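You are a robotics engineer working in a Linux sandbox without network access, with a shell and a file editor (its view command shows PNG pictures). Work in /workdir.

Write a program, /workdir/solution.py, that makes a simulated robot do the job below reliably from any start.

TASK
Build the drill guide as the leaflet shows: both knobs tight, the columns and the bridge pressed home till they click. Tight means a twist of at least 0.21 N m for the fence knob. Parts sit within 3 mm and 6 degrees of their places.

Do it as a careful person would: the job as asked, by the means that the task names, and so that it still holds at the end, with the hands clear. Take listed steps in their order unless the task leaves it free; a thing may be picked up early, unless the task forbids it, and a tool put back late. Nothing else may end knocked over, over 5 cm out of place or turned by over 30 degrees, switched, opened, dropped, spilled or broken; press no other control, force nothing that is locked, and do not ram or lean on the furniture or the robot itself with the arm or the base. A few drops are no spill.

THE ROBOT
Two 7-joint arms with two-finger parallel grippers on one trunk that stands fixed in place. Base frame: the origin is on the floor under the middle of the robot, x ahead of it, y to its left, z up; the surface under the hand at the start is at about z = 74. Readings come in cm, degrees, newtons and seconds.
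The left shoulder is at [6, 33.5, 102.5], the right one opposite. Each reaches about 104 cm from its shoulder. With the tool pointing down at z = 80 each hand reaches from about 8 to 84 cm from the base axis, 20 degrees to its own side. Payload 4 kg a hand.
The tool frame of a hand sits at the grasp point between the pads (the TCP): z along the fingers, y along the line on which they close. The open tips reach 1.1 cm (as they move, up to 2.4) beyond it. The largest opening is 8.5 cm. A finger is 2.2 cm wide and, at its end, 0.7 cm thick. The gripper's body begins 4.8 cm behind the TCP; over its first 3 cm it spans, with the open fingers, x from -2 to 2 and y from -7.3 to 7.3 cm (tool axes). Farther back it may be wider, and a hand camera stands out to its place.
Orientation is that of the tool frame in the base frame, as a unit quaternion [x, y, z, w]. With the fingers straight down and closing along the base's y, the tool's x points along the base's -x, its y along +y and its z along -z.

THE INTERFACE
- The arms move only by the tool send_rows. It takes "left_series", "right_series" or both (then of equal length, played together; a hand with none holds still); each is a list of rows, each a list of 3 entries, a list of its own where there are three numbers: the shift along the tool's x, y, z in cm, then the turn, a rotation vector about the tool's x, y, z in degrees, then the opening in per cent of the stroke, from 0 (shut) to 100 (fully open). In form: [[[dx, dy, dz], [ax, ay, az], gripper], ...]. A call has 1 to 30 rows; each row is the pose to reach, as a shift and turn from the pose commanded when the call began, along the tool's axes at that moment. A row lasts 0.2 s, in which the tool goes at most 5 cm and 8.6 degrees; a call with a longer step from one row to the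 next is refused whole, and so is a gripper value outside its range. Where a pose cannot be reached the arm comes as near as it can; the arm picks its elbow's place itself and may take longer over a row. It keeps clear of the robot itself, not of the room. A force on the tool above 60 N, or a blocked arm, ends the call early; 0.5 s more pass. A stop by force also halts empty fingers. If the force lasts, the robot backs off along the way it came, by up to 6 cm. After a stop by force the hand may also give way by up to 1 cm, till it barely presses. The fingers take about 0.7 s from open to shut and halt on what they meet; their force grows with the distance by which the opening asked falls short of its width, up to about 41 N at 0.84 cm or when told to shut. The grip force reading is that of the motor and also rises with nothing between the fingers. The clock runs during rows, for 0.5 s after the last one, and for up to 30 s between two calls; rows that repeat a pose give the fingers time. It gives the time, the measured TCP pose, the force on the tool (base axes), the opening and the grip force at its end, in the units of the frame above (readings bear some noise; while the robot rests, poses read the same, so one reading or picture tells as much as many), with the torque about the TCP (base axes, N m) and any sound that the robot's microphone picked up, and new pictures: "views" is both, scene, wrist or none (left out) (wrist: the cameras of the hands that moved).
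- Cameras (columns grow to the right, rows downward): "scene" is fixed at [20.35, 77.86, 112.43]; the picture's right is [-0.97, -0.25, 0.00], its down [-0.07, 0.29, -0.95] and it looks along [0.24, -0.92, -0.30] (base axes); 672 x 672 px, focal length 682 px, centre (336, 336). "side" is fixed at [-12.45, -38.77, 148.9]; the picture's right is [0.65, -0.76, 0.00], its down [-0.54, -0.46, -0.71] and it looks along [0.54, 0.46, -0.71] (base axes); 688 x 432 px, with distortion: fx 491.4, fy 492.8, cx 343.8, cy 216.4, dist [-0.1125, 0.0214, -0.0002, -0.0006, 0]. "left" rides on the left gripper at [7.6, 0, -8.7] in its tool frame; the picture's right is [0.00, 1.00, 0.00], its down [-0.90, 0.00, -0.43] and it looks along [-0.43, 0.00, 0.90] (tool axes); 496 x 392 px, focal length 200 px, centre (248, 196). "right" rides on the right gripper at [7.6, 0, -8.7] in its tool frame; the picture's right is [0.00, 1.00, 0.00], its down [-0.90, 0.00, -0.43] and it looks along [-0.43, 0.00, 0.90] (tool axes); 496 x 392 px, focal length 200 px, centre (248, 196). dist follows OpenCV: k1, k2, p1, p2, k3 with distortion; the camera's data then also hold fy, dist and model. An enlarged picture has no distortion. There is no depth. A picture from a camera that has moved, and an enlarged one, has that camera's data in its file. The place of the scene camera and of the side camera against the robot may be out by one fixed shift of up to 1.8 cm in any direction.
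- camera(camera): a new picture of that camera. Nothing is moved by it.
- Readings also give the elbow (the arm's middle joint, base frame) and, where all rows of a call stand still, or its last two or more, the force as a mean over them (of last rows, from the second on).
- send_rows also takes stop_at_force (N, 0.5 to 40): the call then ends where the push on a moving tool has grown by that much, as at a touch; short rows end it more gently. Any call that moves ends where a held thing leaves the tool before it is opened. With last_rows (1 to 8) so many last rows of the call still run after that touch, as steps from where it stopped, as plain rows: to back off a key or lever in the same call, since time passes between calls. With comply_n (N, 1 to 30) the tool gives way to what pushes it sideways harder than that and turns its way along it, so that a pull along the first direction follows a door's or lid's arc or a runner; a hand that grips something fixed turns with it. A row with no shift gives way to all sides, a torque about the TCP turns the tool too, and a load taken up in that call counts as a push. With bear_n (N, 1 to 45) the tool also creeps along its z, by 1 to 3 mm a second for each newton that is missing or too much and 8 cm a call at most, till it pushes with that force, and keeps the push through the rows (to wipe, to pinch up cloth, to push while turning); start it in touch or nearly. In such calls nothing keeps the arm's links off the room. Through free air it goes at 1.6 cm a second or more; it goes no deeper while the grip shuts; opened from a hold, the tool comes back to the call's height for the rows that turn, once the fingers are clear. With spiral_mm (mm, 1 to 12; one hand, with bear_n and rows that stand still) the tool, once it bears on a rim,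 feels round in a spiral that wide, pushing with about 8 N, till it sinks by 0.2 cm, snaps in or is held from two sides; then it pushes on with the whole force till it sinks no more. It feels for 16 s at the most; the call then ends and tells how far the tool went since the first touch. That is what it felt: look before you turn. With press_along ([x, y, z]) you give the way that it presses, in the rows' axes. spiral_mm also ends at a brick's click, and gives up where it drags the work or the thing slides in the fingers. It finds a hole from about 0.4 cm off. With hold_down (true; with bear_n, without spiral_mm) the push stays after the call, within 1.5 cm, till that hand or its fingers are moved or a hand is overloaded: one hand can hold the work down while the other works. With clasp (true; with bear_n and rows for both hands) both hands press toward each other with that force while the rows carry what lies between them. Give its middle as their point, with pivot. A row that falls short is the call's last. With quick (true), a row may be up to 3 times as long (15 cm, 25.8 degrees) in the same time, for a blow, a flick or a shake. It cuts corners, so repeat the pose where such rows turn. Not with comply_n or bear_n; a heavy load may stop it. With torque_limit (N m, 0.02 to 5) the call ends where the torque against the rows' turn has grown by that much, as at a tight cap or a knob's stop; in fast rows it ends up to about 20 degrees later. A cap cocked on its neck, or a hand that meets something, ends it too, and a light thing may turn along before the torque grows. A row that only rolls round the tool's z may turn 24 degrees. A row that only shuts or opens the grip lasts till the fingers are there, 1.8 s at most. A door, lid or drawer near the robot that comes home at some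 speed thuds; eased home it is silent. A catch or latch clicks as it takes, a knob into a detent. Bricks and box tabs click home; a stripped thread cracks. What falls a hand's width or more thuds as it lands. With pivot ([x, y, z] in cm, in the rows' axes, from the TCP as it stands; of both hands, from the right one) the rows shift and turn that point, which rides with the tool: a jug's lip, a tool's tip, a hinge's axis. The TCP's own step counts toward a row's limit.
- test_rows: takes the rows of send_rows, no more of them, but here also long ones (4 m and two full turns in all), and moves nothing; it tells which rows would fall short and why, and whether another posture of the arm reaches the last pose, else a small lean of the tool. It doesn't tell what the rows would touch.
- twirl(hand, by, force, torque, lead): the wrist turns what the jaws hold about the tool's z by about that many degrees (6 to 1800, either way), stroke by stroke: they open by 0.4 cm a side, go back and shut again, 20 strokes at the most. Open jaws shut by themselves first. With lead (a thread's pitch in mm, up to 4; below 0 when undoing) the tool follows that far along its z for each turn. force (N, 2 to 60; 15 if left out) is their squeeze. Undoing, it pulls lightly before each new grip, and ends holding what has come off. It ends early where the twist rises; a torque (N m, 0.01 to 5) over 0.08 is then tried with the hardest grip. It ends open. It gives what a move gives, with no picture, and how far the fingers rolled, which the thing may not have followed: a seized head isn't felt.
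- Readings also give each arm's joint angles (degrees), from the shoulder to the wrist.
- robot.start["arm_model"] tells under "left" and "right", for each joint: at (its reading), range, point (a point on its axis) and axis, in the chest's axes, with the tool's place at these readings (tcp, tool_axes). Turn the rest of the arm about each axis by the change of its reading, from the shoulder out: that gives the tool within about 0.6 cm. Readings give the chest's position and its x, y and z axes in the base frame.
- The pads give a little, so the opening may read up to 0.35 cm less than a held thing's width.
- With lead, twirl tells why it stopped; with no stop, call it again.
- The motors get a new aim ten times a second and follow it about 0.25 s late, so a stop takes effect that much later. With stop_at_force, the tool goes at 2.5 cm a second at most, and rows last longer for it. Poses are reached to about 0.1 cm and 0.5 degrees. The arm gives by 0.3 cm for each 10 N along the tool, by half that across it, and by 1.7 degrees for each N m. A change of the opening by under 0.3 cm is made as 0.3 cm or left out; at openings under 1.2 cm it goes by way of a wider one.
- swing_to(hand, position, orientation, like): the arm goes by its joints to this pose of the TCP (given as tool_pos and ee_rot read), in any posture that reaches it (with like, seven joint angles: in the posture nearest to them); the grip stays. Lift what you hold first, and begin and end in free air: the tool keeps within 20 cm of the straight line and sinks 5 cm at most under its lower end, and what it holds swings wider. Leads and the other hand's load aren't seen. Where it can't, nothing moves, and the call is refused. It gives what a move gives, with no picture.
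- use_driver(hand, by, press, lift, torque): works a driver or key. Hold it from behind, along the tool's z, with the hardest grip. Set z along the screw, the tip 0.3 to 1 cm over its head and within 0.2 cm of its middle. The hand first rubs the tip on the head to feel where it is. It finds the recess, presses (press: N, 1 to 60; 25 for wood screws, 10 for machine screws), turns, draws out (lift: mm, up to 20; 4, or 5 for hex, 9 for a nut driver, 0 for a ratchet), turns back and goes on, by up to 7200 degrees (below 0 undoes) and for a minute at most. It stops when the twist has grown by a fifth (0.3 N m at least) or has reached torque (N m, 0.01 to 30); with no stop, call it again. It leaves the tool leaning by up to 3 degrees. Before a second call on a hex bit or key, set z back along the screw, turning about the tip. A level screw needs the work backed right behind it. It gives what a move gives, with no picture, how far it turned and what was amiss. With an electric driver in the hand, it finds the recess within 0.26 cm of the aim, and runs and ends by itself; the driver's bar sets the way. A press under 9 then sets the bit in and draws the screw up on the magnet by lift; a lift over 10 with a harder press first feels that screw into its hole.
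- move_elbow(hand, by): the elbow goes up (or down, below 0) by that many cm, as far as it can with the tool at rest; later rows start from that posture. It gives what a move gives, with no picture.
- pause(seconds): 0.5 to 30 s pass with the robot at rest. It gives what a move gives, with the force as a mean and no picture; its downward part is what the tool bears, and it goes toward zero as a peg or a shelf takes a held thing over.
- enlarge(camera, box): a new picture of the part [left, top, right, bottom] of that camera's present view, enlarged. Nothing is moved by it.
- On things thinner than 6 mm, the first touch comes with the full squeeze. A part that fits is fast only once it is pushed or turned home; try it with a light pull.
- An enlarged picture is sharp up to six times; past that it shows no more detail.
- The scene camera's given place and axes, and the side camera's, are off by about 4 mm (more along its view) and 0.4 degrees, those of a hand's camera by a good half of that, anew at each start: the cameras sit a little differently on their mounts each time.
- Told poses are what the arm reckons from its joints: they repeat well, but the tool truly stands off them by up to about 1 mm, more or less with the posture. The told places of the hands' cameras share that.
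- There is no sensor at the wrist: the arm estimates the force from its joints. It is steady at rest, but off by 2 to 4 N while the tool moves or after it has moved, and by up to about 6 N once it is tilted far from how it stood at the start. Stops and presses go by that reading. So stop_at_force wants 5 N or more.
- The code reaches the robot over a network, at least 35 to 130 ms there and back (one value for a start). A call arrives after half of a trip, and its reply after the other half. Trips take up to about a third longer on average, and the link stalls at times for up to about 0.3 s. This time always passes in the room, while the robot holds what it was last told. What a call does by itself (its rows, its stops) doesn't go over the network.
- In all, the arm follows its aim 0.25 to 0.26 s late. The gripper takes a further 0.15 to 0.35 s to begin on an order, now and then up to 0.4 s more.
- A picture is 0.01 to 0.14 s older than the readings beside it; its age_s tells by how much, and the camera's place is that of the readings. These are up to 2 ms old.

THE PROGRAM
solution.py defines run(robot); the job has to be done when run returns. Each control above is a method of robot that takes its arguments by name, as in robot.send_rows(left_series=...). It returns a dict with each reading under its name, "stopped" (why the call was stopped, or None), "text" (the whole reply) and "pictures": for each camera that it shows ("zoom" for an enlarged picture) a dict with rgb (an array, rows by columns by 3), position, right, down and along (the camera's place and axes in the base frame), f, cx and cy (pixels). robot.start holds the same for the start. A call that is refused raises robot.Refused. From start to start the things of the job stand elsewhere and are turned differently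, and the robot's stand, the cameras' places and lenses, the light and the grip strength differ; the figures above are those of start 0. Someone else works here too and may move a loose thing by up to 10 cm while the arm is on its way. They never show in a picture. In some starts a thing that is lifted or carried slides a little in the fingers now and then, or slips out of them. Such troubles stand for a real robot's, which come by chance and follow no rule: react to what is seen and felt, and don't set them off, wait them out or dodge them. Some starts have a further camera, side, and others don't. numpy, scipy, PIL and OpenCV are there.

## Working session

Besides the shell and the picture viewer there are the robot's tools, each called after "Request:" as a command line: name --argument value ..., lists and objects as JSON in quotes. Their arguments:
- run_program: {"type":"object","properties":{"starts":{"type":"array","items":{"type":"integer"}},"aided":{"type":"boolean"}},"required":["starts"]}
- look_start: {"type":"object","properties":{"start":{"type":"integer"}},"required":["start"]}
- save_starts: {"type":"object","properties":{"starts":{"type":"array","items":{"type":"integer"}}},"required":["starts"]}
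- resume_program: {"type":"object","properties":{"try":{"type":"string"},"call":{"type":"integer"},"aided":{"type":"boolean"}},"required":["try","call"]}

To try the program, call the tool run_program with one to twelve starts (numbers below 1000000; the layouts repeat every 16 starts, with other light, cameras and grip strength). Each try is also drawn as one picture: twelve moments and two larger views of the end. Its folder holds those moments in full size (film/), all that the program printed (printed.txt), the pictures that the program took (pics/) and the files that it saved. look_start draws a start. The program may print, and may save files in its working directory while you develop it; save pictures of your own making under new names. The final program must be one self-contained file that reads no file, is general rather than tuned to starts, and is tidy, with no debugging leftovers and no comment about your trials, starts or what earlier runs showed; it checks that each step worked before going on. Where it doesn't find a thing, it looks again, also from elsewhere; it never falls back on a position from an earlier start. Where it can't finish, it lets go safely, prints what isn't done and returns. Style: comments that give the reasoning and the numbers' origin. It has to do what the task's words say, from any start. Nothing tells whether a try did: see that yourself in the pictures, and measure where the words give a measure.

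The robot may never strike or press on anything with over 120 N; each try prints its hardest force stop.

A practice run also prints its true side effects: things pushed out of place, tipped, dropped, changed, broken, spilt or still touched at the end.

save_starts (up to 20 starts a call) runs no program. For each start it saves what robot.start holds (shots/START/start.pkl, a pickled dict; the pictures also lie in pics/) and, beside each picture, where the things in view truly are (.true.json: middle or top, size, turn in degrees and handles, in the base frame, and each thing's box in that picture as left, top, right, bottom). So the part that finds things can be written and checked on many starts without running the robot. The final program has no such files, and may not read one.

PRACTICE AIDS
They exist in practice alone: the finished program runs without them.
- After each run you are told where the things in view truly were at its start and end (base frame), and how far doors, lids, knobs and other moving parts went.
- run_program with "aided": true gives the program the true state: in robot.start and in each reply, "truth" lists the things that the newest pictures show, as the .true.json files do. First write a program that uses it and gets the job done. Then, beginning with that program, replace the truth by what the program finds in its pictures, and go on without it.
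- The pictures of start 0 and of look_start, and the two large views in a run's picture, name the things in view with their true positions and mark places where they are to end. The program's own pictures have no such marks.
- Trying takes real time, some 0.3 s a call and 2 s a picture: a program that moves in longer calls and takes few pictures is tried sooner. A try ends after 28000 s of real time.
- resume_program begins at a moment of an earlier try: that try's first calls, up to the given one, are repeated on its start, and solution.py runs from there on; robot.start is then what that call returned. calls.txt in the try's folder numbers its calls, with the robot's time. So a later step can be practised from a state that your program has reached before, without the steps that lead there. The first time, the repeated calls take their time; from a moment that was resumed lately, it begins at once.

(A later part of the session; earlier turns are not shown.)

```bash
cd /workdir/dev; cat a_geom.py b_parts.py
```

```text
"""Builds the drill guide as its leaflet shows, with two arms and the cameras on their hands.

1. The cameras look over the bench. The base is found, the cameras are trued on it, and the parts and what
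   stands round them are put on a map. Things are spotted by their colour and then fitted by their edges.
2. For each step of the leaflet the part is seen afresh from close by and taken by a grasp that also suits its
   place, with a stop on the board if it has to be turned over. It is lined up by picture and lowered by feel,
   and a look tells whether it sits.
3. The knobs are run down by the wrist and tightened till the twist is felt. The columns and the bridge are
   pressed till their click is heard.

Whatever is not as expected raises Trouble: the hand puts down what it holds, looks again and tries another way.
Lengths are in cm, angles in degrees and forces in N, in the robot's base frame unless another is named.
"""

import collections
import contextlib
import functools
import itertools

import cv2
import numpy as np
from scipy import ndimage
from scipy.spatial.transform import Rotation

UP = np.array([0.0, 0.0, 1.0])


# ---------------------------------------------------------------------------
# Poses, as 4 x 4 matrices
# ---------------------------------------------------------------------------

def norm(v):
    return np.linalg.norm(v, axis=-1)


def unit(v):
    v = np.asarray(v, float)
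    return v / np.maximum(norm(v), 1e-9)[..., None]


def rot(vector):
    return Rotation.from_rotvec(np.radians(vector)).as_matrix()


def rotvec(R):
    return np.degrees(Rotation.from_matrix(R).as_rotvec())


def rot_z(angle):
    return rot(np.multiply.outer(angle, UP))


def rot_between(a, b):
    """The shortest turn that takes direction a to direction b."""
    axis = np.cross(a, b)
    angle = np.degrees(np.arctan2(norm(axis), np.dot(a, b)))
    if norm(axis) < 1e-6:
        axis = np.cross(a, [0.6, 0.48, 0.64])
    return rot(unit(axis) * angle)


def angle_about(a, b, axis):
    return np.degrees(np.arctan2((np.cross(a, b) * axis).sum(-1), (a * b).sum(-1)))


def wrap(angle):
    return (angle + 180.0) % 360.0 - 180.0


def pose(p=(0, 0, 0), R=np.eye(3)):
    p, R = np.asarray(p, float), np.asarray(R, float)
    T = np.zeros(np.broadcast_shapes(p.shape[:-1], R.shape[:-2]) + (4, 4))
    T[..., :3, :3], T[..., :3, 3], T[..., 3, 3] = R, p, 1.0
    return T


def inv(T):
    return np.linalg.inv(T)


def apply(T, points):
    """Points (n, 3) in the frame T, or in each of a stack of frames."""
    points = np.asarray(points, float)
    if T.ndim == 2:
        return points @ T[:3, :3].T + T[:3, 3]
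    return points @ np.swapaxes(T[..., :3, :3], -1, -2) + T[..., None, :3, 3]


def shifted(T, shift):
    T = T.copy()
    T[..., :3, 3] += shift
    return T


def near(a, b, cm, degrees):
    return norm(a[:3, 3] - b[:3, 3]) < cm and norm(rotvec(a[:3, :3].T @ b[:3, :3])) < degrees


def tilt_of(T):
    return np.degrees(np.arccos(np.clip(T[..., 2, 2], -1, 1)))


def yaw_of(T):
    return np.degrees(np.arctan2(T[1, 0], T[0, 0]))


# ---------------------------------------------------------------------------
# Shapes: one description serves for pictures, for hiding and for clearance
# ---------------------------------------------------------------------------

class Prism:
    """An upright prism on a rounded rectangle; a cylinder is the fully rounded case."""

    def __init__(self, x, y, half_x, half_y, z0, z1, radius=0.0, turn=0.0, chamfer=0.0, paint=True):
        self.centre = np.array([x, y], float)
        self.core = np.array([half_x, half_y], float) - radius
        self.z0, self.z1, self.radius, self.chamfer = z0, z1, radius, chamfer
        self.axes = rot_z(turn)[:2, :2]
        self.paint = paint  # whether it has the colour that the shape is known by

    def across(self, points):
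        """Signed distance from the side wall."""
        q = np.abs((points[..., :2] - self.centre) @ self.axes) - self.core
        a, b = q[..., 0], q[..., 1]
        return np.hypot(np.maximum(a, 0), np.maximum(b, 0)) + np.minimum(np.maximum(a, b), 0) - self.radius

    def along(self, points):
        return np.maximum(self.z0 - points[..., 2], points[..., 2] - self.z1)

    def outline(self, step):
        """Points round the wall, and their outward normals."""
        points, normals = [], []
        corners = self.core * np.array([[1, 1], [-1, 1], [-1, -1], [1, -1]])
        arc = max(2, int(np.ceil(self.radius * np.pi / 2 / step)))
        for k in range(4):
            angles = (k + np.append((np.arange(arc) + 0.5) / arc, 1)) * np.pi / 2
            ways = np.stack([np.cos(angles), np.sin(angles)], -1)
            if self.radius > 0:
                points += list(corners[k] + self.radius * ways[:-1])
                normals += list(ways[:-1])
            side = corners[(k + 1) % 4] - corners[k]
            count = int(round(norm(side) / step))
            for i in range(count):
                points.append(corners[k] + side * (i + 0.5) / count + self.radius * ways[-1])
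                normals.append(ways[-1])
        flat = np.zeros((len(points), 1))
        return (np.hstack([np.array(points) @ self.axes.T + self.centre, flat]),
                np.hstack([np.array(normals) @ self.axes.T, flat]))


def disc(diameter, z0, z1, x=0.0, y=0.0, **more):
    return Prism(x, y, diameter / 2, diameter / 2, z0, z1, diameter / 2, **more)


def box(x0, x1, y0, y1, z0, z1, radius=0.0, **more):
    return Prism((x0 + x1) / 2, (y0 + y1) / 2, abs(x1 - x0) / 2, abs(y1 - y0) / 2, z0, z1, radius, **more)


def bar(a, b, width, z0, z1):
    """A strip with round ends from a to b."""
    a, b = np.array(a, float), np.array(b, float)
    turn = np.degrees(np.arctan2(*(b - a)[::-1]))
    return Prism(*(a + b) / 2, norm(b - a) / 2 + width / 2, width / 2, z0, z1, width / 2, turn)


class Shape:
    """A union of prisms less some bores."""

    def __init__(self, solids, bores=(), step=0.25):
        self.solids, self.bores, self.step = list(solids), list(bores), step
        self.round = all(not s.centre.any() and not s.core.any() for s in self.solids + self.bores)
        self._creases = self._skin = self._corners = self._pieces = None
        self._seen = {}
        points = np.vstack(self.corners())
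        self.centre = (points.min(0) + points.max(0)) / 2
        self.reach = norm(points - self.centre).max()

    def pieces(self):
        """A spread-out shape as its single prisms, so that those far from a place can be left out."""
        if self._pieces is None:
            self._pieces = [Shape([s]) for s in self.solids] if not self.bores and len(self.solids) > 1 else [self]
        return self._pieces

    def distance(self, points, hollow=True):
        """Signed distance of points from the surface."""
        nearest = np.full(points.shape[:-1], np.inf)
        for s in self.solids:
            a, b = s.across(points), s.along(points)
            d = np.hypot(np.maximum(a, 0), np.maximum(b, 0)) + np.minimum(np.maximum(a, b), 0)
            nearest = np.minimum(nearest, np.maximum(d, (a + b + s.chamfer) * 0.707) if s.chamfer else d)
        for s in self.bores if hollow else ():
            a, b = s.across(points), s.along(points)
            mouth = np.clip(s.chamfer + b, 0, s.chamfer)
            nearest = np.maximum(nearest, -np.maximum(a - mouth, b - 0.1))
        return nearest

    def corners(self):
        """For each prism, points whose hull it is."""
        if self._corners is None:
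            self._corners = []
            for s in self.solids:
                ways = rot_z(np.arange(0, 360, 15 if s.radius else 90) + 0.01)[:, :2, 0]
                rim = (np.sign(ways) * s.core + s.radius * ways) @ s.axes.T + s.centre
                self._corners.append(np.array([(x, y, z) for x, y in rim for z in (s.z0, s.z1)]))
        return self._corners

    def creases(self):
        """Points on the sharp edges, the way that each edge runs, and whether it is a bore's."""
        if self._creases is None:
            points, ways, bored = [], [], []
            for sign, prisms in ((1, self.solids), (-1, self.bores)):
                for s in prisms:
                    p, n = s.outline(self.step)
                    rims = [(s.z0, s.chamfer), (s.z1, s.chamfer)]
                    if s.chamfer:
                        rims += [(s.z0 + s.chamfer, 0), (s.z1 - s.chamfer, 0)]
                    for z, inset in rims:
                        q = p - sign * inset * n + z * UP
                        # Round a true edge, the solid fills more or less than half of a small circle.
                        ring = [np.cos(t) * n + np.sin(t) * UP for t in (np.arange(16) + 0.5) * np.pi / 8]
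                        filled = sum((self.distance(q + 0.03 * r) < 0).astype(int) for r in ring)
                        keep = (filled > 0) & (filled < 16) & (np.abs(filled - 8) > 1)
                        points.append(q[keep])
                        ways.append(np.cross(UP, n)[keep])
                        bored.append(np.full(keep.sum(), sign < 0))
            self._creases = np.vstack(points), np.vstack(ways), np.concatenate(bored)
        return self._creases

    def flanks(self, eye):
        """Points on the lines where the side walls turn away from an eye."""
        points = [np.zeros((0, 3))]
        for s in self.solids:
            if not hasattr(s, "rim"):
                s.rim = s.outline(0.06 if s.radius else 0.1)[0]
            rays = s.rim[:, :2] - eye[:2]
            ahead = s.centre - eye[:2]
            if s.across(eye) > 0.5:
                bearing = np.arctan2(rays @ [-ahead[1], ahead[0]], rays @ ahead)
                count = max(1, int((s.z1 - s.z0 - 2 * s.chamfer) / self.step))
                heights = s.z0 + s.chamfer + (np.arange(count) + 0.5) / count * (s.z1 - s.z0 - 2 * s.chamfer)
                points += [s.rim[k] + np.outer(heights, UP) for k in (bearing.argmin(), bearing.argmax())]
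        return np.vstack(points)

    def hides(self, points, eye, margin, first):
        """Which points it hides from an eye: steps along each ray by the free distance."""
        ways = unit(eye - points)
        ends = np.minimum(norm(eye - points) - 2.5, norm(points - self.centre) + self.reach)
        out, gone = np.zeros(len(points), bool), np.full(len(points), first)
        live = np.arange(len(points))
        while len(live):
            d = self.distance(points[live] + ways[live] * gone[live, None]) - margin
            out[live[d < 0]] = True
            gone[live] += np.maximum(d, 0.06 + 0.08 * gone[live])
            live = live[(d >= 0) & (gone[live] < ends[live])]
        return out

    def edges(self, eye):
        """The creases and flanks that an eye can see."""
        spun = rot_z(np.degrees(np.arctan2(eye[1], eye[0]))) if self.round else np.eye(3)
        eye = eye @ spun
        flanks = self.flanks(eye)
        points, ways, bored = self.creases()
        points, ways = np.vstack([points, flanks]), np.vstack([ways, np.tile(UP, (len(flanks), 1))])
        # What is hidden changes slowly with the eye's place, so it is kept for cells of about 6 degrees.
        cell = tuple(np.round(10 * unit(eye))) + (round(4 * np.log(norm(eye))), len(points))
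        if cell not in self._seen:
            self._seen[cell] = (self.distance(points) > -0.03) & ~self.hides(points, eye, -0.015, 0.1)
        keep = self._seen[cell]
        return points[keep] @ spun.T, ways[keep] @ spun.T, np.pad(bored, (0, len(flanks)))[keep]

    def skin(self):
        """Points all over the surface, some 3 mm apart, their normals and whether they are painted."""
        if self._skin is None:
            points, normals, painted = [], [], []
            step = max(0.3, self.step)
            for s in self.solids:
                p, n = s.outline(step)
                count = max(2, int(round((s.z1 - s.z0) / step)))
                walls = [(p + (s.z0 + (i + 0.5) / count * (s.z1 - s.z0)) * UP, n) for i in range(count)]
                xs, ys = (np.arange(p[:, k].min() + step / 3, p[:, k].max(), step) for k in (0, 1))
                grid = np.array([(x, y, 0.0) for x in xs for y in ys]).reshape(-1, 3)
                faces = [(grid + z * UP, np.tile(sign * UP, (len(grid), 1))) for z, sign in ((s.z0, -1), (s.z1, 1))]
                for q, m in walls + faces:
                    keep = (self.distance(q + 0.1 * m) > 0.05) & (self.distance(q - 0.1 * m) < 0)
                    points.append(q[keep])
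                    normals.append(m[keep])
                    painted.append(np.full(keep.sum(), s.paint))
            self._skin = np.vstack(points), np.vstack(normals), np.concatenate(painted)
        return self._skin


# ---------------------------------------------------------------------------
# The kit. Sizes were measured in enlarged pictures of the parts. Each part's
# origin is under its axis, and its frame is turned as it sits in the guide:
# x from the fence toward the lettering, y along the line of the columns.
# ---------------------------------------------------------------------------

class Kind:
    """A kind of part.

    grips: (centre, width, height of the band that the pads can bear on, ways to close, cost).
    stops: turns about x and y in which it may be set down on its way.
    falls: further turns in which it may come to lie. Round parts are also sought leaning.
    twins: (turn, rise) after which it has nearly the same outline.
    """

    def __init__(self, name, colour, shape, grips=(), stops=((0, 0),), falls=(), reversible=False, count=1, twins=()):
        self.name, self.colour, self.shape, self.grips, self.count = name, colour, shape, grips, count
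        self.stops = [rot([a, b, 0]) for a, b in stops]
        self.rests = self.stops + [rot([a, b, 0]) for a, b in falls]
        self.round, self.reversible = shape.round, reversible
        self.least_upward = 0.5 if colour in ("white", "steel") else -0.3  # metal mirrors the board in its sides
        self.twins = np.array([np.eye(4)] + [pose([0, 0, rise], rot(turn)) for turn, rise in twins])
        points, _, painted = shape.skin()
        self.middle = points[painted].mean(0) * ([0, 0, 1] if self.round else 1)
        self.height = max(s.z1 for s in shape.solids)
        self.radius = norm(points - self.middle).max()


ANY_WAY, ACROSS, HALF_TURN = range(0, 360, 15), (0, 180), ((0, 0, 180), 0)
BOTH_ENDS, ONE_END = ((0, 0), (0, 90), (0, 180)), ((0, 0), (0, 90))
COLUMN_AT = [np.array([1.5, y, 0.0]) for y in (-5.5, 5.5)]  # in the base's frame, as are the next two
STUD_AT = [np.array([-4.3, y, 0.0]) for y in (-3.5, 3.5)]
BUSH_AT = np.array([1.5, 0.0, 0.0])
PLATE, BOSS, STUD = 1.2, 3.8, 3.75  # heights of the base's plate, bosses and studs
LUG_AT = np.array([-2.8, 2.5, 0.0])  # in the carriage's frame

BASE = Kind("base", "teal", Shape(
    [box(-6, 6, -8.5, 8.5, 0, PLATE, 1.4)] + [disc(3.2, PLATE, BOSS, *at[:2]) for at in COLUMN_AT]
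    + [disc(0.6, PLATE, STUD, *at[:2], paint=False) for at in STUD_AT],
    [disc(2.1, 0, PLATE, *BUSH_AT[:2])] + [disc(1.45, PLATE, BOSS, *at[:2], chamfer=0.12) for at in COLUMN_AT],
    step=0.35), twins=[HALF_TURN])
FENCE = Kind("fence", "white", Shape(
    [box(-1.8, 1.8, -6.5, 6.5, 1.0, 2.2), box(-1.8, -1.35, -6.5, 6.5, 0, 1.0, paint=False)],
    [disc(0.77, 1.0, 2.2, 0.5, y) for y in (-3.5, 3.5)], step=0.3),
    [((0, y, 1.6), 3.6, 1.2, ACROSS, 0.4 * abs(y)) for y in (0, -1.5, 1.5)],
    ((0, 0), (0, 180), (90, 0), (-90, 0)), ((0, 18), (0, -90), (0, 90)), twins=[HALF_TURN])
BUSH = Kind("bush", "brass", Shape(
    [disc(2.65, 1.1, 2.2), disc(2.0, 0, 1.1)], [disc(0.8, 0, 2.2, chamfer=0.08)]),
    [((0, 0, 1.65), 2.6, 1.1, ANY_WAY, 0)], BOTH_ENDS, ((0, 73.5),))
KNOB = Kind("knob", "black", Shape(
    [disc(2.8, 0.9, 2.1), disc(1.4, 0, 0.9)], [disc(0.66, 0, 2.1)]),
    [((0, 0, 1.5), 2.8, 1.2, ANY_WAY, 0)], BOTH_ENDS, count=2)
COLUMN = Kind("column", "steel", Shape([disc(1.4, 0, 16.6, chamfer=0.18)], step=0.2),
              [((0, 0, z), 1.4, 4.0, ANY_WAY, cost) for z, cost in ((14.4, 0), (11.5, 0.5), (8.3, 1))],
              ONE_END, reversible=True, count=2)
SEAT = Kind("spring seat", "black", Shape([disc(2.75, 0, 1.0)], [disc(1.5, 0, 1.0, chamfer=0.08)]),
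            [((0, 0, 0.5), 2.75, 1.0, ANY_WAY, 0)], ONE_END, reversible=True, count=2)
SPRING = Kind("spring", "coil", Shape([disc(2.05, 0, 6.0)], [disc(1.65, 0, 6.0)]),
              [((0, 0, z), 2.05, 3.0, ANY_WAY, cost) for z, cost in ((4.5, 0), (3.0, 0.5))],
              ONE_END, reversible=True, count=2)
CARRIAGE = Kind("carriage", "teal", Shape(
    [disc(2.4, 0, 1.1, paint=False), disc(3.6, 1.1, 5.2, paint=False), disc(4.2, 5.2, 8.2),
     box(-0.9, 0.9, -5.5, 5.5, 5.2, 8.2), disc(3.0, 5.2, 8.2, 0, -5.5), disc(3.0, 5.2, 8.2, 0, 5.5),
     bar((0, 0), LUG_AT[:2], 2.0, 7.0, 8.2), disc(2.05, 8.2, 8.47, paint=False), disc(1.05, 8.47, 10.8, paint=False)],
    [disc(1.5, 5.2, 8.2, 0, y) for y in (-5.5, 5.5)] + [disc(0.88, 7.0, 8.2, *LUG_AT[:2])], step=0.3),
    [((0, 0, 6.9), 4.2, 2.6, (20, 28, 200, 208), 0), ((0, 0, 3.4), 3.6, 3.0, ANY_WAY, 0.5)],
    ((0, 0), (0, 80), (0, -75)), ((0, -100), (0, 150), (0, -150)), twins=[HALF_TURN])
RING = Kind("stop ring", "red", Shape([disc(2.55, 0, 1.2)], [disc(1.5, 0, 1.2, chamfer=0.06)]),
            [((0, 0, 0.6), 2.55, 1.2, ANY_WAY, 0)], ONE_END, reversible=True)
STOP = Kind("depth stop", "brass", Shape([disc(1.8, 4.5, 6.0), disc(0.8, 0, 4.5, paint=False)], step=0.2),
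            [((0, 0, 5.25), 1.8, 1.5, ANY_WAY, 0)], ((0, 0), (0, 84), (0, 180)))
BRIDGE = Kind("bridge", "black", Shape(
    [disc(2.7, 0, 1.6, 0, y) for y in (-5.5, 5.5)] + [bar((0, s * 5.5), (3.4, s * 3.4), 1.8, 0, 1.6) for s in (-1, 1)]
    + [bar((3.4, -3.4), (3.4, 3.4), 1.8, 0, 1.6)], [disc(1.45, 0, 1.0, 0, y) for y in (-5.5, 5.5)], step=0.3),
    # The grips on its ends are poor, but only they can turn it over, by way of standing it on its bow.
    [((3.4, 0, 0.8), 1.8, 1.6, ACROSS, 0)] + [((0, y, 0.8), 2.7, 1.6, (90, 270), 5) for y in (-5.5, 5.5)],
    BOTH_ENDS, ((0, -90),), twins=[((180, 0, 0), 1.6)])
# Large parts are sought first, so that they can't be taken for small ones; look-alikes go together.
FAMILIES = [COLUMN], [CARRIAGE], [BRIDGE], [FENCE], [SPRING], [RING], [STOP, BUSH], [KNOB, SEAT]

# The parts board: origin on its top, under the place that it leaves for the base.
BOARD_THICK = 1.2
BOARD = Shape([box(-20, 13, -29, 29, -BOARD_THICK, 0)], step=0.6)
COLUMN_RACK = [np.array([9.0, y, 0.0]) for y in (18.5, 25.0)]
FIXTURES = Shape(
    [box(-17.2, -13.6, 10.7, 14.3, 0, 1.5, 0.3), box(-15.8, -12.2, -27.3, -23.7, 0, 4.5, 0.3),
     box(-15.5, -13.3, -5, 5, 0, 1.2)]
    + [box(x - 1.6, x + 1.6, y - 1.6, y + 1.6, 0, 3.0, 0.3) for x, y, _ in COLUMN_RACK]
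    + [disc(1.3, 0, 2.0, 1, y) for y in (18.5, 25.0)]
    + [disc(d, 0, top, 7.4, y) for y in (-25.5, -14.5) for d, top in ((2.2, 5.6), (1.2, 6.8))], step=0.3)

# What else stands on the bench, with heights from the table's top.
TUB = Shape([box(-15, 15, -11.5, 11.5, 0, 8.5, 2.0)], [box(-14.75, 14.75, -11.25, 11.25, 0.3, 8.5, 1.75)], step=0.6)
TUB_WITH_LIP = Shape(TUB.solids + [box(-15.45, 15.45, -11.95, 11.95, 8.2, 8.5, 2.45)], TUB.bores, step=0.6)
TUB_HEAP = Shape([box(-12, 12, -7, 7, 0, 11, 3.0), box(-11, 11, -5, 5, 0, 14.5, 3.0)])
PILE_STEPS = ((0.5, 4.2), (3.0, 7.5))  # (inset, height): the folded shirts, and what lies on them
LEAFLET_HEIGHT, LEAFLET_SLOPE = 26.0, 1.2
```

```bash
cd /workdir/dev; cat c_fit.py
```

```text
# ---------------------------------------------------------------------------
# Pictures, and fitting a shape's edges to them
# ---------------------------------------------------------------------------

BOARD_RGB = np.array([140, 118, 91], np.float32)  # the board's brown under middling light


class Lens:
    """What is learnt about a camera: the correction to its told pose, and its colour gains."""

    def __init__(self):
        self.mount, self.gains = np.eye(4), np.ones(3, np.float32)


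class View:
    """A picture with its camera. `screens` are the (shape, pose) of the own fingers and their load."""

    def __init__(self, picture, lens, screens=()):
        self.rgb, self.lens, self.screens = np.asarray(picture["rgb"]), lens, list(screens)
        u, _, vt = np.linalg.svd(np.stack([picture["right"], picture["down"], picture["along"]], 1))
        self.told = pose(picture["position"], u @ vt)
        self.f, self.middle = picture["f"], np.array([picture["cx"], picture["cy"]]) - 0.5
        self.colour = None, None  # the colour map made last, and what it is of
        # The root evens out contrast between black and bright parts.
        self.tone = cv2.GaussianBlur(np.sqrt(self.rgb.astype(np.float32) + 8), (0, 0), 0.9)

    @property
    def frame(self):
        return self.told @ self.lens.mount

    @property
    def eye(self):
        return self.frame[:3, 3]

    def hues(self):
        """Brightness, redness and blueness: logarithms against the board's brown, so light and camera drop out."""
        logs = np.log(cv2.GaussianBlur(self.rgb.astype(np.float32), (0, 0), 0.7) / BOARD_RGB + 0.05)
        red, green, blue = np.moveaxis(logs + np.log(self.lens.gains), -1, 0)
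        return green, red - green, blue - green

    def project(self, points):
        frame = self.frame
        q = (points - frame[:3, 3]) @ frame[:3, :3]
        return self.middle + self.f * q[..., :2] / np.maximum(q[..., 2:], 0.5)

    def inside(self, pixels):
        """Which pixels lie in the picture, with 3 to spare for finding an edge there."""
        return ((pixels > 3) & (pixels < np.array(self.rgb.shape[1::-1]) - 4)).all(-1)

    def scale(self, point):
        """Pixels per cm at a point."""
        return self.f / max((point - self.eye) @ self.frame[:3, 2], 0.5)

    def covered(self, bodies):
        """A mask of the pixels that the bodies take up."""
        mask = np.zeros(self.rgb.shape[:2], np.uint8)
        for shape, T in bodies:
            for corners in shape.corners():
                cv2.fillConvexPoly(mask, cv2.convexHull(np.rint(self.project(apply(T, corners))).astype(np.int32)), 1)
        return mask

    def in_front(self, points, others):
        """Those of the fingers and the other bodies that lie roughly in line with the points."""
        ways = unit(points - self.eye)
        way = unit(ways.mean(0))
        cone, bodies = np.arccos(min((ways @ way).min(), 1)), []
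        for shape, T in self.screens + list(others):
            for piece in shape.pieces():
                ahead = apply(T, piece.centre) - self.eye
                if np.arccos(min(unit(ahead) @ way, 1)) < cone + np.arcsin(min((piece.reach + 0.6) / norm(ahead), 1)):
                    bodies.append((piece, T))
        return bodies

    def shows(self, points, others=()):
        """Which points are in the picture and hidden neither by the fingers nor by the other bodies."""
        keep = self.inside(self.project(points))
        for shape, T in self.in_front(points[keep], others) if keep.any() else ():
            back = inv(T)
            keep[keep] = ~shape.hides(apply(back, points[keep]), apply(back, self.eye), 0.08, 0.25)
        return keep


def sample(image, pixels):
    """The image at pixels (..., n, 2), interpolated."""
    flat = pixels.reshape(-1, pixels.shape[-2], 2).astype(np.float32)
    parts = [cv2.remap(image, flat[i:i + 30000], None, cv2.INTER_LINEAR, borderMode=cv2.BORDER_REPLICATE)
             for i in range(0, len(flat), 30000)]
    return np.concatenate(parts).reshape(pixels.shape[:-1] + image.shape[2:])


class Edges:
    """The edges of a shape at pose T that a view should show, and the contrast found across each."""

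    def __init__(self, shape, T, view, others=None, seat=np.eye(4)):
        points, ways, bored = shape.edges(apply(inv(T @ seat), view.eye))
        points, ways = apply(seat, points), ways @ seat[:3, :3].T
        world = apply(T, points)
        keep = view.inside(view.project(world)) if others is None else view.shows(world, others)
        self.view, self.points, self.ways, self.bored = view, points[keep], ways[keep], bored[keep]

    def scan(self, T, reach):
        """Looks `reach` cm to either side of each edge."""
        view, world = self.view, apply(T, self.points)
        self.pixels = view.project(world)
        along = unit(view.project(world + 0.02 * self.ways @ T[:3, :3].T) - self.pixels)
        self.normals = np.stack([-along[:, 1], along[:, 0]], -1)
        self.span = max(reach * view.scale(world.mean(0)), 2.0)
        self.step = max(0.6, self.span / 14)
        count = int(self.span / self.step)
        offsets = np.arange(-count - 2, count + 3) * self.step
        line = self.pixels[:, None] + offsets[:, None] * self.normals[:, None]
        # Averaging along the edge quiets the grain and edges that cross it.
        tones = sum(sample(view.tone, line + k * along[:, None]) for k in (-2.0, 0.0, 2.0)) / 3
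        slope = norm(tones[:, 2:] - tones[:, :-2]) / min(2 * self.step, 2.4)
        a, b, c = slope[:, :-2], slope[:, 1:-1], slope[:, 2:]
        self.peaks = offsets[2:-2] + self.step * np.clip(0.5 * (a - c) / np.minimum(a - 2 * b + c, -1e-6), -0.5, 0.5)
        self.strength = np.where((b >= a) & (b > c) & (b > 0.07), b / (b + 0.35), 0)

    def match(self, T, reach):
        """Takes for each edge the strongest contrast near it."""
        self.scan(T, reach)
        rows, best = np.arange(len(self.points)), (self.strength * np.exp(-(self.peaks / self.span) ** 2)).argmax(1)
        self.found = self.pixels + self.peaks[rows, best, None] * self.normals
        self.weight = self.strength[rows, best]

    def pulls(self, T):
        """The edges' points, their cm per pixel, and the way in which each moves across itself in the picture."""
        world, frame = apply(T, self.points), self.view.frame
        q = (world - frame[:3, 3]) @ frame[:3, :3]
        pull = np.column_stack([self.normals, -(self.normals * q[:, :2]).sum(1) / q[:, 2]]) @ frame[:3, :3].T
        return world, q[:, 2] / self.view.f, pull

    def misses(self, T, pivot, reach):
        """How far (cm) each match is off, its weight, and its rate under a shift and a turn about the pivot."""
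        world, grain, pull = self.pulls(T)
        miss = ((self.found - self.view.project(world)) * self.normals).sum(1) * grain
        close = np.maximum(0.035, 0.8 * grain)
        self.borne = self.weight * np.exp(-0.5 * (miss / close) ** 2)
        # Neighbouring points err together, so each counts as good to 1 mm only.
        weight = self.weight / (1 + (miss / np.maximum(0.4 * reach, close)) ** 2) ** 2 / 0.1 ** 2
        return miss, weight, rates(world, pull, pivot)

    def votes(self, T, pivot, steps, reach, tolerance):
        """For each of many small steps of the pose, the contrast on which the edges then lie."""
        self.scan(T, reach)
        world, grain, pull = self.pulls(T)
        count = self.peaks.shape[1]
        apart = (np.arange(count) - np.arange(count)[:, None]) * self.step * grain.mean()
        spread = (self.strength[:, None] * np.exp(-0.5 * (apart / max(tolerance, grain.mean())) ** 2)).max(-1)
        at = np.rint(rates(world, pull, pivot) @ steps.T / (grain[:, None] * self.step)).astype(int) + count // 2
        return np.take_along_axis(np.pad(spread, ((0, 0), (1, 1))), np.clip(at + 1, 0, count + 1), 1).sum(0)


def rates(points, pulls, pivot):
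    return np.hstack([pulls, np.radians(np.cross(points - pivot, pulls))])


def nudged(T, step, pivot):
    """T turned about the pivot by step[3:] and moved by step[:3]; or the same for a stack of steps."""
    R = rot(step[..., 3:])
    return pose(pivot + step[..., :3] + R @ (T[:3, 3] - pivot), R @ T[:3, :3])


class Guide:
    """The base with the parts that sit on it, to be fitted as one shape."""

    def __init__(self, built):
        self.members, self.skin = [(BASE, np.eye(4))] + built, BASE.shape.skin


def edges_in(shape, T, views, others):
    if isinstance(shape, Guide):
        bodies = [(kind.shape, T @ seat) for kind, seat in shape.members]
        edges = [Edges(kind.shape, T, view, list(others or ()) + bodies[:k] + bodies[k + 1:], seat) for view in views
                 for k, (kind, seat) in enumerate(shape.members) if kind is not SPRING]  # a coil has no clean edge
    else:
        edges = [Edges(shape, T, view, others) for view in views]
    return [e for e in edges if len(e.points) > 5]


def support(edges):
    """The share of the edges that the pictures bear out. Bores tell which way a part lies, so they count more."""
    borne, bored = np.concatenate([e.borne for e in edges]), np.concatenate([e.bored for e in edges])
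    return float(np.average(borne, weights=np.where(bored, max(1, min(5, 0.4 / max(bored.mean(), 0.01))), 1)))


def bores_seen(shape, T, views, others):
    """The share of the bores' rims that the pictures bear out; 0 if none would be in sight."""
    borne = [0.0]
    for e in edges_in(shape, T, views, others):
        e.match(T, 0.1)
        e.misses(T, T[:3, 3], 0.1)
        borne += list(e.borne[e.bored])
    return np.mean(borne)


SCATTER = np.vstack([np.zeros(6), np.random.default_rng(0).uniform(-1, 1, (600, 6))])


def settle(shape, T, views, slack, others=None, axes=np.eye(3)):
    """The pose within the slack whose edges find most contrast, and how much. It keeps a fit off wrong edges."""
    points = shape.skin()[0]
    edges = edges_in(shape, T, views, others)
    if not edges:
        return T, 0.0
    for share in (1.0, 0.45):
        steps = (SCATTER * np.array(slack) * share) @ np.kron(np.eye(2), axes.T)
        pivot = apply(T, points.mean(0))
        reach = share * (max(slack[:3]) + np.radians(max(slack[3:])) * norm(np.ptp(points, axis=0)) / 2) + 0.1
        votes = sum(e.votes(T, pivot, steps, reach, reach / 7) for e in edges) / sum(len(e.points) for e in edges)
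        best = (votes * (1 - 0.03 * norm(SCATTER))).argmax()
        T = nudged(T, steps[best], pivot)
    return T, votes[best]


def fit_pose(shape, T, views, slack, others=(), axes=np.eye(3), reaches=(0.25, 0.15, 0.1, 0.07), prior=None):
    """Moves T till the shape's edges lie on those in the views.

    slack: how far T (or the prior) may be out, in cm along and degrees about the three `axes`.
    Gives the pose and its support.
    """
    centre = shape.skin()[0].mean(0)
    prior = T if prior is None else prior
    basis = np.kron(np.eye(2), axes)
    stiffness = basis @ np.diag(1 / np.maximum(slack, 1e-3) ** 2) @ basis.T
    for round_, reach in enumerate(reaches):
        if round_ % 2 == 0:
            edges = edges_in(shape, T, views, others)
        if not edges:
            return prior, 0.0
        for e in edges:
            e.match(T, reach)
        for _ in range(3):
            pivot, H = apply(T, centre), stiffness.copy()
            g = stiffness @ np.append(apply(prior, centre) - pivot, rotvec(prior[:3, :3] @ T[:3, :3].T))
            for e in edges:
                miss, weight, J = e.misses(T, pivot, reach)
                H += J.T @ (J * weight[:, None])
                g += J.T @ (weight * miss)
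            T = nudged(T, np.linalg.solve(H, g), pivot)
    return T, support(edges)


def calibrate(views, T, height_slack):
    """Finds the base's pose together with the cameras' true seats, from views of it from several sides."""
    height = T[2, 3]
    lenses = list(dict.fromkeys(view.lens for view in views))
    # The base lies level; a hand camera sits some 3 mm and 0.3 degrees off its told place.
    stiffness = 1 / np.array([9, 9, height_slack, 0.01, 0.01, 9] + [0.3] * 6 * len(lenses)) ** 2
    for reach in (0.7, 0.5, 0.35, 0.25, 0.15, 0.1, 0.07):
        edges = edges_in(BASE.shape, T, views, ())
        for e in edges:
            e.match(T, reach)
        for _ in range(3):
            off = [(T[2, 3] - height) * UP, rotvec(T[:3, :3]) * [1, 1, 0]]
            off += [v for lens in lenses for v in (lens.mount[:3, 3], rotvec(lens.mount[:3, :3]))]
            H, g = np.diag(stiffness), -stiffness * np.concatenate(off)
            for e in edges:
                miss, weight, on_base = e.misses(T, T[:3, 3], reach)
                J, first = np.zeros((len(miss), len(g))), 6 + 6 * lenses.index(e.view.lens)
                world, _, pull = e.pulls(T)
                J[:, :6] = on_base
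                J[:, first:first + 6] = -rates(world, pull, e.view.eye) @ np.kron(np.eye(2), e.view.frame[:3, :3])
                H += J.T @ (J * weight[:, None])
                g += J.T @ (weight * miss)
            step = np.linalg.solve(H, g).reshape(-1, 6)
            T = nudged(T, step[0], T[:3, 3])
            for lens, change in zip(lenses, step[1:]):
                lens.mount = lens.mount @ pose(change[:3], rot(change[3:]))
    return T, support(edges)
```

```bash
cd /workdir/dev; cat d_find.py
```

```text
# ---------------------------------------------------------------------------
# Maps of the bench, and finding things on it
# ---------------------------------------------------------------------------

PLAIN, FAINT = 0.42, 0.12  # parts score 0.35 to 0.8 in the pictures, and other things under 0.3
LAYER = 0.6  # between the heights at which views are laid over one another


class Grid:
    """Square cells over a piece of the bench; maps on it are indexed [y, x]."""

    def __init__(self, low, high, step):
        self.low, self.step = np.array(low[:2], float), step
        self.size = tuple(int(n) + 1 for n in (np.array(high[:2]) - self.low) / step)

    def points(self):
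        x, y = np.meshgrid(*(self.low[k] + self.step * np.arange(self.size[k]) for k in (0, 1)))
        return np.stack([x, y, 0 * x], -1)

    def cells(self, points):
        """Indices into a flattened map."""
        x, y = (np.clip((points[..., k] - self.low[k]) / self.step + 0.5, 0, self.size[k] - 1).astype(np.int32)
                for k in (0, 1))
        return y * self.size[0] + x

    def heights(self, bodies, floor):
        """The floor raised to the top of the bodies; each prism counts as flat-topped and solid below."""
        out = np.broadcast_to(floor, self.size[::-1]).astype(np.float32)
        for shape, T in bodies:
            for corners in shape.corners():
                points = apply(T, corners)
                outline = cv2.convexHull(np.rint(16 * (points[:, :2] - self.low) / self.step).astype(np.int32))
                mask = cv2.fillConvexPoly(np.zeros(out.shape, np.uint8), outline, 1, shift=4) > 0
                out[mask] = np.maximum(out[mask], points[:, 2].max())
        return out


def disc_kernel(radius):
    return cv2.getStructuringElement(cv2.MORPH_ELLIPSE, (2 * int(round(radius)) + 1,) * 2)


def ramp(value, zero, one):
    return np.clip((value - zero) / (one - zero), 0, 1)


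def colour_map(view, colour):
    key = colour, tuple(view.lens.gains)
    if view.colour[1] != key:
        view.colour = classify(view, colour).astype(np.float32), key
    return view.colour[0]


def ridges(light, half_width):
    """Lines that are lighter than both their sides."""
    return ramp(light - cv2.morphologyEx(light, cv2.MORPH_OPEN, disc_kernel(half_width)), 0.05, 0.3)


def classify(view, colour):
    """How much each pixel looks like a colour, 0 to 1.

    The bounds lie between what the parts read and what their backgrounds (board, grey table, wood) read.
    """
    light, red, blue = view.hues()
    if colour == "bright":
        return ramp(light, -0.5, 1.0)
    if colour == "ridge":
        return ridges(light, view.f / 40)
    if colour == "teal":
        return ramp(red, -0.24, -0.36) * ramp(blue, 0.43, 0.33)
    if colour == "blue":
        return ramp(blue, 0.33, 0.43)
    if colour == "red":
        return ramp(red + 0.6 * np.minimum(blue, 0), 0.17, 0.35)
    if colour == "brass":
        return ramp(-blue - 1.2 * np.maximum(red, 0), 0.15, 0.45)
    if colour == "board":
        return ramp(np.hypot(red, blue), 0.17, 0.1) * ramp(abs(light + 0.2), 0.8, 0.5)
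    # Grey lies at red -0.135, blue 0.2.
    grey = ramp(0.2 * blue - 0.135 * red, 0.015, 0.04) * ramp(red, -0.36, -0.26) * ramp(blue, 0.46, 0.36)
    if colour == "black":  # red reads as dark in green; the camera's lamp turns black tops grey
        return np.maximum(ramp(light + np.maximum(red, 0), -0.8, -1.2), grey * ramp(light, 0.28, 0.0))
    if colour == "white":
        return grey * ramp(light, 0.1, 0.45)
    if colour == "steel":  # a rod shows as a light streak
        return grey * ridges(light, view.f / 30)
    rough = cv2.GaussianBlur(abs(light - cv2.GaussianBlur(light, (0, 0), 2)), (0, 0), 3)
    return cv2.GaussianBlur(grey, (0, 0), 2) * ramp(rough, 0.03, 0.1)  # a coil


def overlay(views, colour, grid, levels, known=()):
    """How much the views agree that each cell on each level has the colour. Known bodies are left out."""
    total = np.zeros((len(levels),) + grid.size[::-1] + (2,), np.float32)
    cells = (grid.points()[..., :2] - grid.low) / grid.step
    for view in views:
        free = np.float32(1) - cv2.dilate(view.covered(view.screens + list(known)), disc_kernel(2))
        blur = 0.3 * grid.step * view.f / max(view.eye[2] - levels[0], 5)
        layers = cv2.GaussianBlur(np.dstack([colour_map(view, colour) * free, free]), (0, 0), max(blur, 0.5))
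        K = np.array([[view.f, 0, view.middle[0]], [0, view.f, view.middle[1]], [0, 0, 1]]) @ inv(view.frame)[:3]
        for i, z in enumerate(levels):
            H = K @ [[grid.step, 0, grid.low[0]], [0, grid.step, grid.low[1]], [0, 0, z], [0, 0, 1]]
            ahead = cells @ H[2, :2] + H[2, 2] > 1
            seen = cv2.warpPerspective(layers, H, grid.size, flags=cv2.INTER_LINEAR | cv2.WARP_INVERSE_MAP)
            total[i] += seen * ahead[..., None]
    return total[..., 0] / (total[..., 1] + 0.2)


def patches(mask, grid, least):
    """The points (x, y) of each connected patch of a map that covers `least` square cm, largest first."""
    labels, _ = ndimage.label(mask)
    sizes = np.bincount(labels[mask], minlength=1) * grid.step ** 2
    return [grid.points()[labels == k][:, :2].astype(np.float32) for k in np.argsort(-sizes) if sizes[k] > least]


def rectangle(points, z):
    """The pose and half sizes of the least rectangle round points, turned by under 45 degrees."""
    centre, size, turn = cv2.minAreaRect(points)
    quarters = round(turn / 90)
    return pose([*centre, z], rot_z(turn - 90 * quarters)), np.roll(size, quarters) / 2


def best_match(image, grid, points, signs, spots, yaws):
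    """The level pose, of those at the spots, in which the points cover most of a map; and how much."""
    merits = np.array([image.ravel()[grid.cells(spots[:, None] + points @ rot_z(yaw).T)] @ signs for yaw in yaws])
    turn, spot = np.unravel_index(merits.argmax(), merits.shape)
    return pose(spots[spot], rot_z(yaws[turn])), merits.max() / len(points)


def attitudes(kind):
    """The turns in which a part may lie, so close together that its ends are at most 0.5 cm from one of them."""
    step = min(30.0, np.degrees(1.0 / kind.radius))
    rests = list(kind.rests)
    if kind.round and kind.radius < 2.5:  # short round parts also lean on the board's edge
        rests += [rot([0, tilt, 0]) for tilt in ((40, 65) if kind.reversible else (35, 65, 115, 145))]
    turns = []
    for R in rests:
        span = 360 * (np.hypot(R[0, 2], R[1, 2]) if kind.round else 1)
        turns += [rot_z(yaw) @ R for yaw in np.linspace(0, 360, int(span / step) + 1, endpoint=False)]
    return turns


def spread(points, count):
    return points[np.random.default_rng(0).permutation(len(points))[:count]]


def likeness(kind, T, views, others):
    """How well the part's colour fills its outline and ends there, 0 to 1.

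    A scrap of a part fits almost anywhere, so it counts less unless a good share of it is in sight.
    """
    points, normals, painted = kind.shape.skin()
    painted = painted & (normals @ T[2, :3] > kind.least_upward)
    points, normals = apply(T, points[painted]), normals[painted] @ T[:3, :3].T
    fill, spill, seen = [], [0.0], 0.0
    for view in views:
        facing = spread(points[(unit(view.eye - points) * normals).sum(1) > 0.3], 80)
        shown = view.shows(facing, others)
        if shown.sum() > 5:
            facing, seen = facing[shown], seen + shown.mean()
            colour, outline = colour_map(view, kind.colour), view.covered([(kind.shape, T)])
            apart = cv2.distanceTransform(1 - outline, cv2.DIST_L2, 3) / view.scale(facing[0])
            beside = (apart > 0.15) & (apart < 0.6) & (view.covered(view.in_front(points, others)) == 0)
            fill += list(sample(colour, view.project(facing)[None])[0])
            spill += list(spread(colour[beside], len(facing)))
    return np.mean(fill) * ((1 - np.mean(spill)) * min(seen / min(0.55 * len(views), 2.0), 1)) ** 2 if fill else 0.0


def scored(kind, T, views, others, slack):
    """Fits a part, and scores it from 0 to 1 by both edges and colour."""
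    T, borne = fit_pose(kind.shape, T, views, slack, others)
    if kind is BRIDGE:  # turned over, it differs only in showing its sockets
        own, turned = (bores_seen(kind.shape, twin, views, others) for twin in T @ kind.twins)
        borne *= ramp(turned - own, 0.7, 0.1)
    mirror = kind is COLUMN and abs(T[2, 2]) > 0.95  # upright it has no colour of its own, and counts as middling
    return Part(kind, T, borne * np.sqrt(0.6 if mirror else likeness(kind, T, views, others)))


class Part:
    def __init__(self, kind, T, score=1.0):
        self.kind, self.T, self.score = kind, T, score

    @property
    def body(self):
        return self.kind.shape, self.T

    @property
    def middle(self):
        return apply(self.T, self.kind.middle)

    def overlaps(self, other):
        mine = spread(apply(self.T, self.kind.shape.skin()[0]), 200)
        return (other.kind.shape.distance(apply(inv(other.T), mine), False) < 0.05).mean() > 0.15


class Search:
    """A search for one kind of part on a piece of the bench, in some views."""

    def __init__(self, bench, kind, views, grid):
        self.bench, self.kind, self.views, self.grid, self.others = bench, kind, views, grid, bench.bodies()
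        self.ground, self.low = bench.grid.heights(self.others, bench.floor), bench.floor.min()
        self.tops = cv2.dilate(np.maximum(self.ground, bench.clutter), disc_kernel(2))

    def volume(self):
        """Where the views agree on the part's colour, in layers."""
        alike = [k.shape for k in [BASE] + sum(FAMILIES, []) if k.colour == self.kind.colour]
        levels = self.low + LAYER * np.arange(int((self.kind.height + 5) / LAYER))
        return overlay(self.views, self.kind.colour, self.grid, levels, [b for b in self.others if b[0] in alike])

    def coloured(self, points):
        level = np.clip((points[..., 2] - self.low) / LAYER + 0.5, 0, len(self.volume) - 1).astype(np.int32)
        return self.volume.ravel()[level * self.volume[0].size + self.grid.cells(points)].mean(-1)

    def gap(self, ground, points):
        return (points[..., 2] - ground.ravel()[self.bench.grid.cells(points)]).min(-1)

    def probes(self, R):
        """From the middle of a part turned by R: points that should have its colour, points just outside its
        outline that should not (this tells a part from a wide patch), and points on its underside."""
        kind, (skin, normals, painted) = self.kind, self.kind.shape.skin()
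        points, facing = (skin - kind.middle) @ R.T, normals @ R[2]
        outer = points + 0.8 * unit((normals @ R.T) * [1, 1, 0])
        clear = kind.shape.distance(outer @ R + kind.middle, False) > 0.6
        return (spread(points[painted & (facing > kind.least_upward)], 24),
                spread(outer[painted & (abs(facing) < 0.8) & clear], 24),
                np.vstack([points[points[:, 2].argmin()], spread(points[facing < -0.3], 150)]))

    def guesses(self):
        """Yields, place by place and best first, poses in which the part would fill a patch of its colour."""
        bench, kind, grid = self.bench, self.kind, self.grid
        hint = cv2.dilate(self.volume.max(0), disc_kernel(min(kind.radius / 2, 2) / grid.step))
        every = 1 if kind.radius < 3 else 2
        spots = grid.points()[::every, ::every][hint[::every, ::every] > 0.4]
        tall = bench.grid.heights([body for body in self.others if body[0] is TUB], bench.clutter)
        spots = spots[tall.ravel()[bench.grid.cells(spots)] < self.low + 3]
        if not len(spots):
            return
        turns = np.array(attitudes(kind))
        merits, heights = np.zeros((2, len(turns), 2, len(spots)), np.float32)
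        for R, merit, height in zip(turns, merits, heights):
            inner, outer, under = self.probes(R)
            # It lies on the bare floor (or in its holder), or else on top of something low.
            height[:] = [-self.gap(ground, spots[:, None] + under[:30]) for ground in (bench.floor, self.ground)]
            for k, used in enumerate([slice(None), abs(height[1] - height[0] - 1.4) < 1.1]):
                at = (spots + np.outer(height[k], UP))[used, None]
                merit[k, used] = self.coloured(at + inner) - self.coloured(at + outer) - 0.1 * k
        # At each place: for every way of lying the best turn, and the best that faces the other way.
        best = merits.max((0, 1))
        tilts, heading = np.round(tilt_of(turns) / 5), turns[:, :2, 2 if kind.round else 0]
        while best.max() > max(0.1, 0.3 * merits.max()):
            here = np.flatnonzero(norm(spots - spots[best.argmax()]) < 1 + 0.6 * min(kind.radius, 2.5))
            poses, place, least = [], merits[..., here], 0.5 * best.max()
            for tilt in np.unique(tilts):
                left = tilts == tilt
                while left.any() and place[left].max() > least:
                    turn, k, spot = np.unravel_index((place * left[:, None, None]).argmax(), place.shape)
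                    at = spots[here[spot]] + heights[turn, k, here[spot]] * UP
                    poses.append(pose(at - turns[turn] @ kind.middle, turns[turn]))
                    left &= heading @ heading[turn] < -0.01
            yield poses
            best[norm(spots - spots[best.argmax()]) < min(kind.radius, 2.5) + 0.6] = 0

    def leaning(self, T):
        """A pose near T in which a long part lies with one end on something: low, and where its colour is."""
        inner, outer, under = (points @ T[:3, :3] + self.kind.middle for points in self.probes(T[:3, :3]))
        for share in (1.0, 0.6, 0.35, 0.2):
            poses = nudged(T, SCATTER * share * [1.5, 1.5, 0, 25, 25, 12], apply(T, self.kind.middle))
            poses[:, 2, 3] -= self.gap(self.ground, apply(poses, under))
            height = apply(poses, [self.kind.middle])[:, 0, 2]
            T = poses[(self.coloured(apply(poses, inner)) - self.coloured(apply(poses, outer)) - 0.1 * height).argmax()]
        return T

    def judged(self, part):
        """Marks a fit down if it floats, or is sunk into the bench or the guide, by more than a fit may err."""
        bench, points = self.bench, apply(part.T, self.kind.shape.skin()[0])
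        solid = bench.guide() + [(BOARD, bench.board)] * (bench.board is not None)
        depths = [-shape.distance(apply(inv(T), points)).min() for shape, T in solid]
        off = max(depths + [bench.table - points[:, 2].min(), self.gap(self.tops, points) / 2])
        part.score *= 0.4 + 0.6 * ramp(off, 0.6, 0.3)
        return part

    def refit(self, T, shift=0.5, rise=0.3, turn=14.0):
        """Fits the part from a guess."""
        turn = min(turn, np.degrees(1.2 * shift / self.kind.radius))
        slack = (shift, shift, rise, turn, turn, turn)
        return self.fit(settle(self.kind.shape, T, self.views, slack, self.others)[0], slack)

    def fit(self, T, slack):
        return self.judged(scored(self.kind, T, self.views, self.others, slack))

    def polished(self, part):
        """The best of a fit, the same laid flat on the floor, and their twins that have nearly the same outline."""
        tries = [part]
        for T in part.T @ self.kind.twins:
            tries += [self.refit(T, 0.25, 0.25, 8.0), self.fit(T, (0.2, 0.2, 0.2, 3, 3, 3))]
            if min(tilt_of(T), 180 - tilt_of(T)) < 30:
                T = nudged(T, np.append([0, 0, 0], rotvec(rot_between(T[:3, 2], np.sign(T[2, 2]) * UP))), part.middle)
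                T = shifted(T, -self.gap(self.bench.floor, apply(T, self.kind.shape.skin()[0])) * UP)
                tries.append(self.fit(T, (0.3, 0.3, 0.05, 0.5, 0.5, 3)))
                tries[-1].score *= 1.15  # most things lie flat
        return max(tries, key=lambda p: p.score)

    def places(self, wanted=1, likely=(), favour=1.0):
        """The places where the views might show the part, best first.

        It goes from the likely poses on to ever fainter patches, till the wanted number fit beyond doubt.
        """
        found, places = [], []
        for poses in itertools.islice(itertools.chain([likely], self.guesses()), 6 + 4 * wanted):
            fits = [self.refit(T) for T in poses]
            if self.kind.radius > 4 and poses is not likely and max(p.score for p in fits) < PLAIN:
                fits += [self.refit(self.leaning(T)) for T in poses if tilt_of(T) > 20 or self.kind is not COLUMN]
            fits += [self.polished(p) for p in sorted(fits, key=lambda p: -p.score)[:1] if p.score > 0.1]
            found += [Part(p.kind, p.T, p.score * (favour if poses is likely else 1)) for p in fits]
            places = []
            for part in sorted(found, key=lambda p: -p.score):
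                if not any(part.overlaps(other) for other in places):
                    places.append(part)
            if sum(part.score > PLAIN for part in places) >= wanted:
                break
        return places


class Bench:
    """Where everything is: the base with what is built on it, the loose parts, and what stands round them."""

    def __init__(self, table):
        self.grid = Grid((12, -70), (95, 70), 0.15)
        self.table = table
        self.floor = np.full(self.grid.size[::-1], table + BOARD_THICK, np.float32)  # table and board
        self.clutter = np.zeros_like(self.floor)  # heights of the things that are no part of the job
        self.base = self.board = None
        self.fixed, self.loose = [], []
        self.built = []  # (kind, pose in the base's frame)

    def guide(self):
        members = [] if self.base is None else [(BASE, np.eye(4))] + self.built
        return [(kind.shape, self.base @ seat) for kind, seat in members]

    def bodies(self, without=()):
        return self.fixed + self.guide() + [part.body for part in self.loose if part not in without]

    def heights(self, without):
        return self.grid.heights(self.bodies(without), np.maximum(self.floor, self.clutter))

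    def find_base(self, views):
        """Seeks the base all over the bench. Tells how well the best place fits."""
        before, self.base = self.base, None
        found = Search(self, BASE, views, Grid((25, -35), (75, 35), 0.3)).places()
        if not found:
            self.base = before
            return 0.0
        self.base = pose(np.append(found[0].T[:2, 3], self.floor.max()), rot_z(yaw_of(found[0].T)))
        return found[0].score

    def find_board(self, views):
        grid = Grid(self.base[:2, 3] - [35, 45], self.base[:2, 3] + [35, 45], 0.3)
        brown = (overlay(views, "board", grid, [self.base[2, 3]])[0] > 0.45).astype(np.uint8)
        brown = cv2.morphologyEx(brown, cv2.MORPH_OPEN, disc_kernel(4))  # drops the table's wooden edge
        for points in patches(brown > 0, grid, 700)[:1]:
            T = rectangle(points, self.base[2, 3])[0] @ pose([-BOARD.solids[0].centre[0], 0, 0])
            slack = (1.5, 1.5, 0.01, 0.01, 0.01, 2.0)
            whole = Shape(BOARD.solids + FIXTURES.solids, step=0.4)
            self.board, borne = fit_pose(whole, settle(whole, T, views, slack)[0], views, slack)
            self.table = self.board[2, 3] - BOARD_THICK
            self.floor = self.grid.heights([(BOARD, self.board)], self.table)
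            self.fixed = [(FIXTURES, self.board)]
            return borne
        return 0.0

    def find_clutter(self, views):
        """The leaflet behind the board, and the laundry and its tub at the sides."""
        grid = Grid(self.board[:2, 3] - [25, 62], self.board[:2, 3] + [50, 62], 0.25)
        # The leaflet's foot is a straight step from grey to white on the table; from there it leans back.
        strip = np.array([(x, y, 0) for x in (-2, -1, -0.3, 0.5, 1.2, 2) for y in range(-15, 16)])
        spots = apply(self.board, [(x, 0, 0) for x in np.arange(16.5, 40, 0.25)])
        foot, _ = best_match(overlay(views, "bright", grid, [self.table])[0], grid, strip, np.sign(strip[:, 0]),
                             spots, np.arange(-20, 21, 1.0))
        behind = apply(inv(foot), self.grid.points())[..., 0]
        self.clutter = np.where(behind > 0, self.table + np.minimum(LEAFLET_SLOPE * behind + 0.3, LEAFLET_HEIGHT), 0)
        # Shirts lie piled with things on top, or heaped in a tub whose rim is a sharp outline at its height.
        rims = overlay(views, "ridge", grid, [self.table + TUB.solids[0].z1])[0]
        wall, outward = TUB.solids[0].outline(1.0)
        rim, signs = np.vstack([wall + k * outward for k in (0.1, 1.15, -0.95)]), np.repeat([2, -1, -1], len(wall))
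        heaps = []
        for points in patches(overlay(views, "blue", grid, [self.table + 3.5])[0] > 0.6, grid, 60):
            T, half = rectangle(points, self.table)
            spots = Grid(T[:2, 3] - 6, T[:2, 3] + 6, 0.3).points().reshape(-1, 3) + self.table * UP
            tub, _ = best_match(rims, grid, rim, signs, spots, np.arange(-9, 10, 1.5))
            slack = (0.6, 0.6, 0.01, 0.01, 0.01, 1.5)
            tub, borne = fit_pose(TUB_WITH_LIP, settle(TUB_WITH_LIP, tub, views, slack)[0], views, slack)
            if borne > 0.3:
                self.fixed.append((TUB, tub))
                heaps.append((TUB_HEAP, tub))
            else:
                heaps.append((Shape([Prism(0, 0, *(half - inset), 0, top) for inset, top in PILE_STEPS]), T))
        self.clutter = self.grid.heights(heaps, self.clutter)

    def find_parts(self, kinds, views, rejected=()):
        """Adds the parts of these kinds that are missing from the list; look-alikes are sought together."""
        grid = Grid(self.board[:2, 3] - [24, 38], self.board[:2, 3] + [33, 42], 0.3)
        found = []
        for kind in kinds:
            # Upright columns show faintly, so their rack gets the benefit of the doubt.
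            racked = [self.board @ pose(at) for at in COLUMN_RACK if kind is COLUMN]
            if self.missing(kind):
                found += Search(self, kind, views, grid).places(sum(map(self.missing, kinds)), racked, favour=1.5)
        for part in sorted(found, key=lambda p: -p.score):
            taken = self.loose + [p for p in rejected if p.kind is part.kind]
            if self.missing(part.kind) and part.score > FAINT and not any(part.overlaps(p) for p in taken):
                self.loose.append(part)

    def missing(self, kind):
        return kind.count - sum(p.kind is kind for p in self.loose) - sum(k is kind for k, _ in self.built)
```

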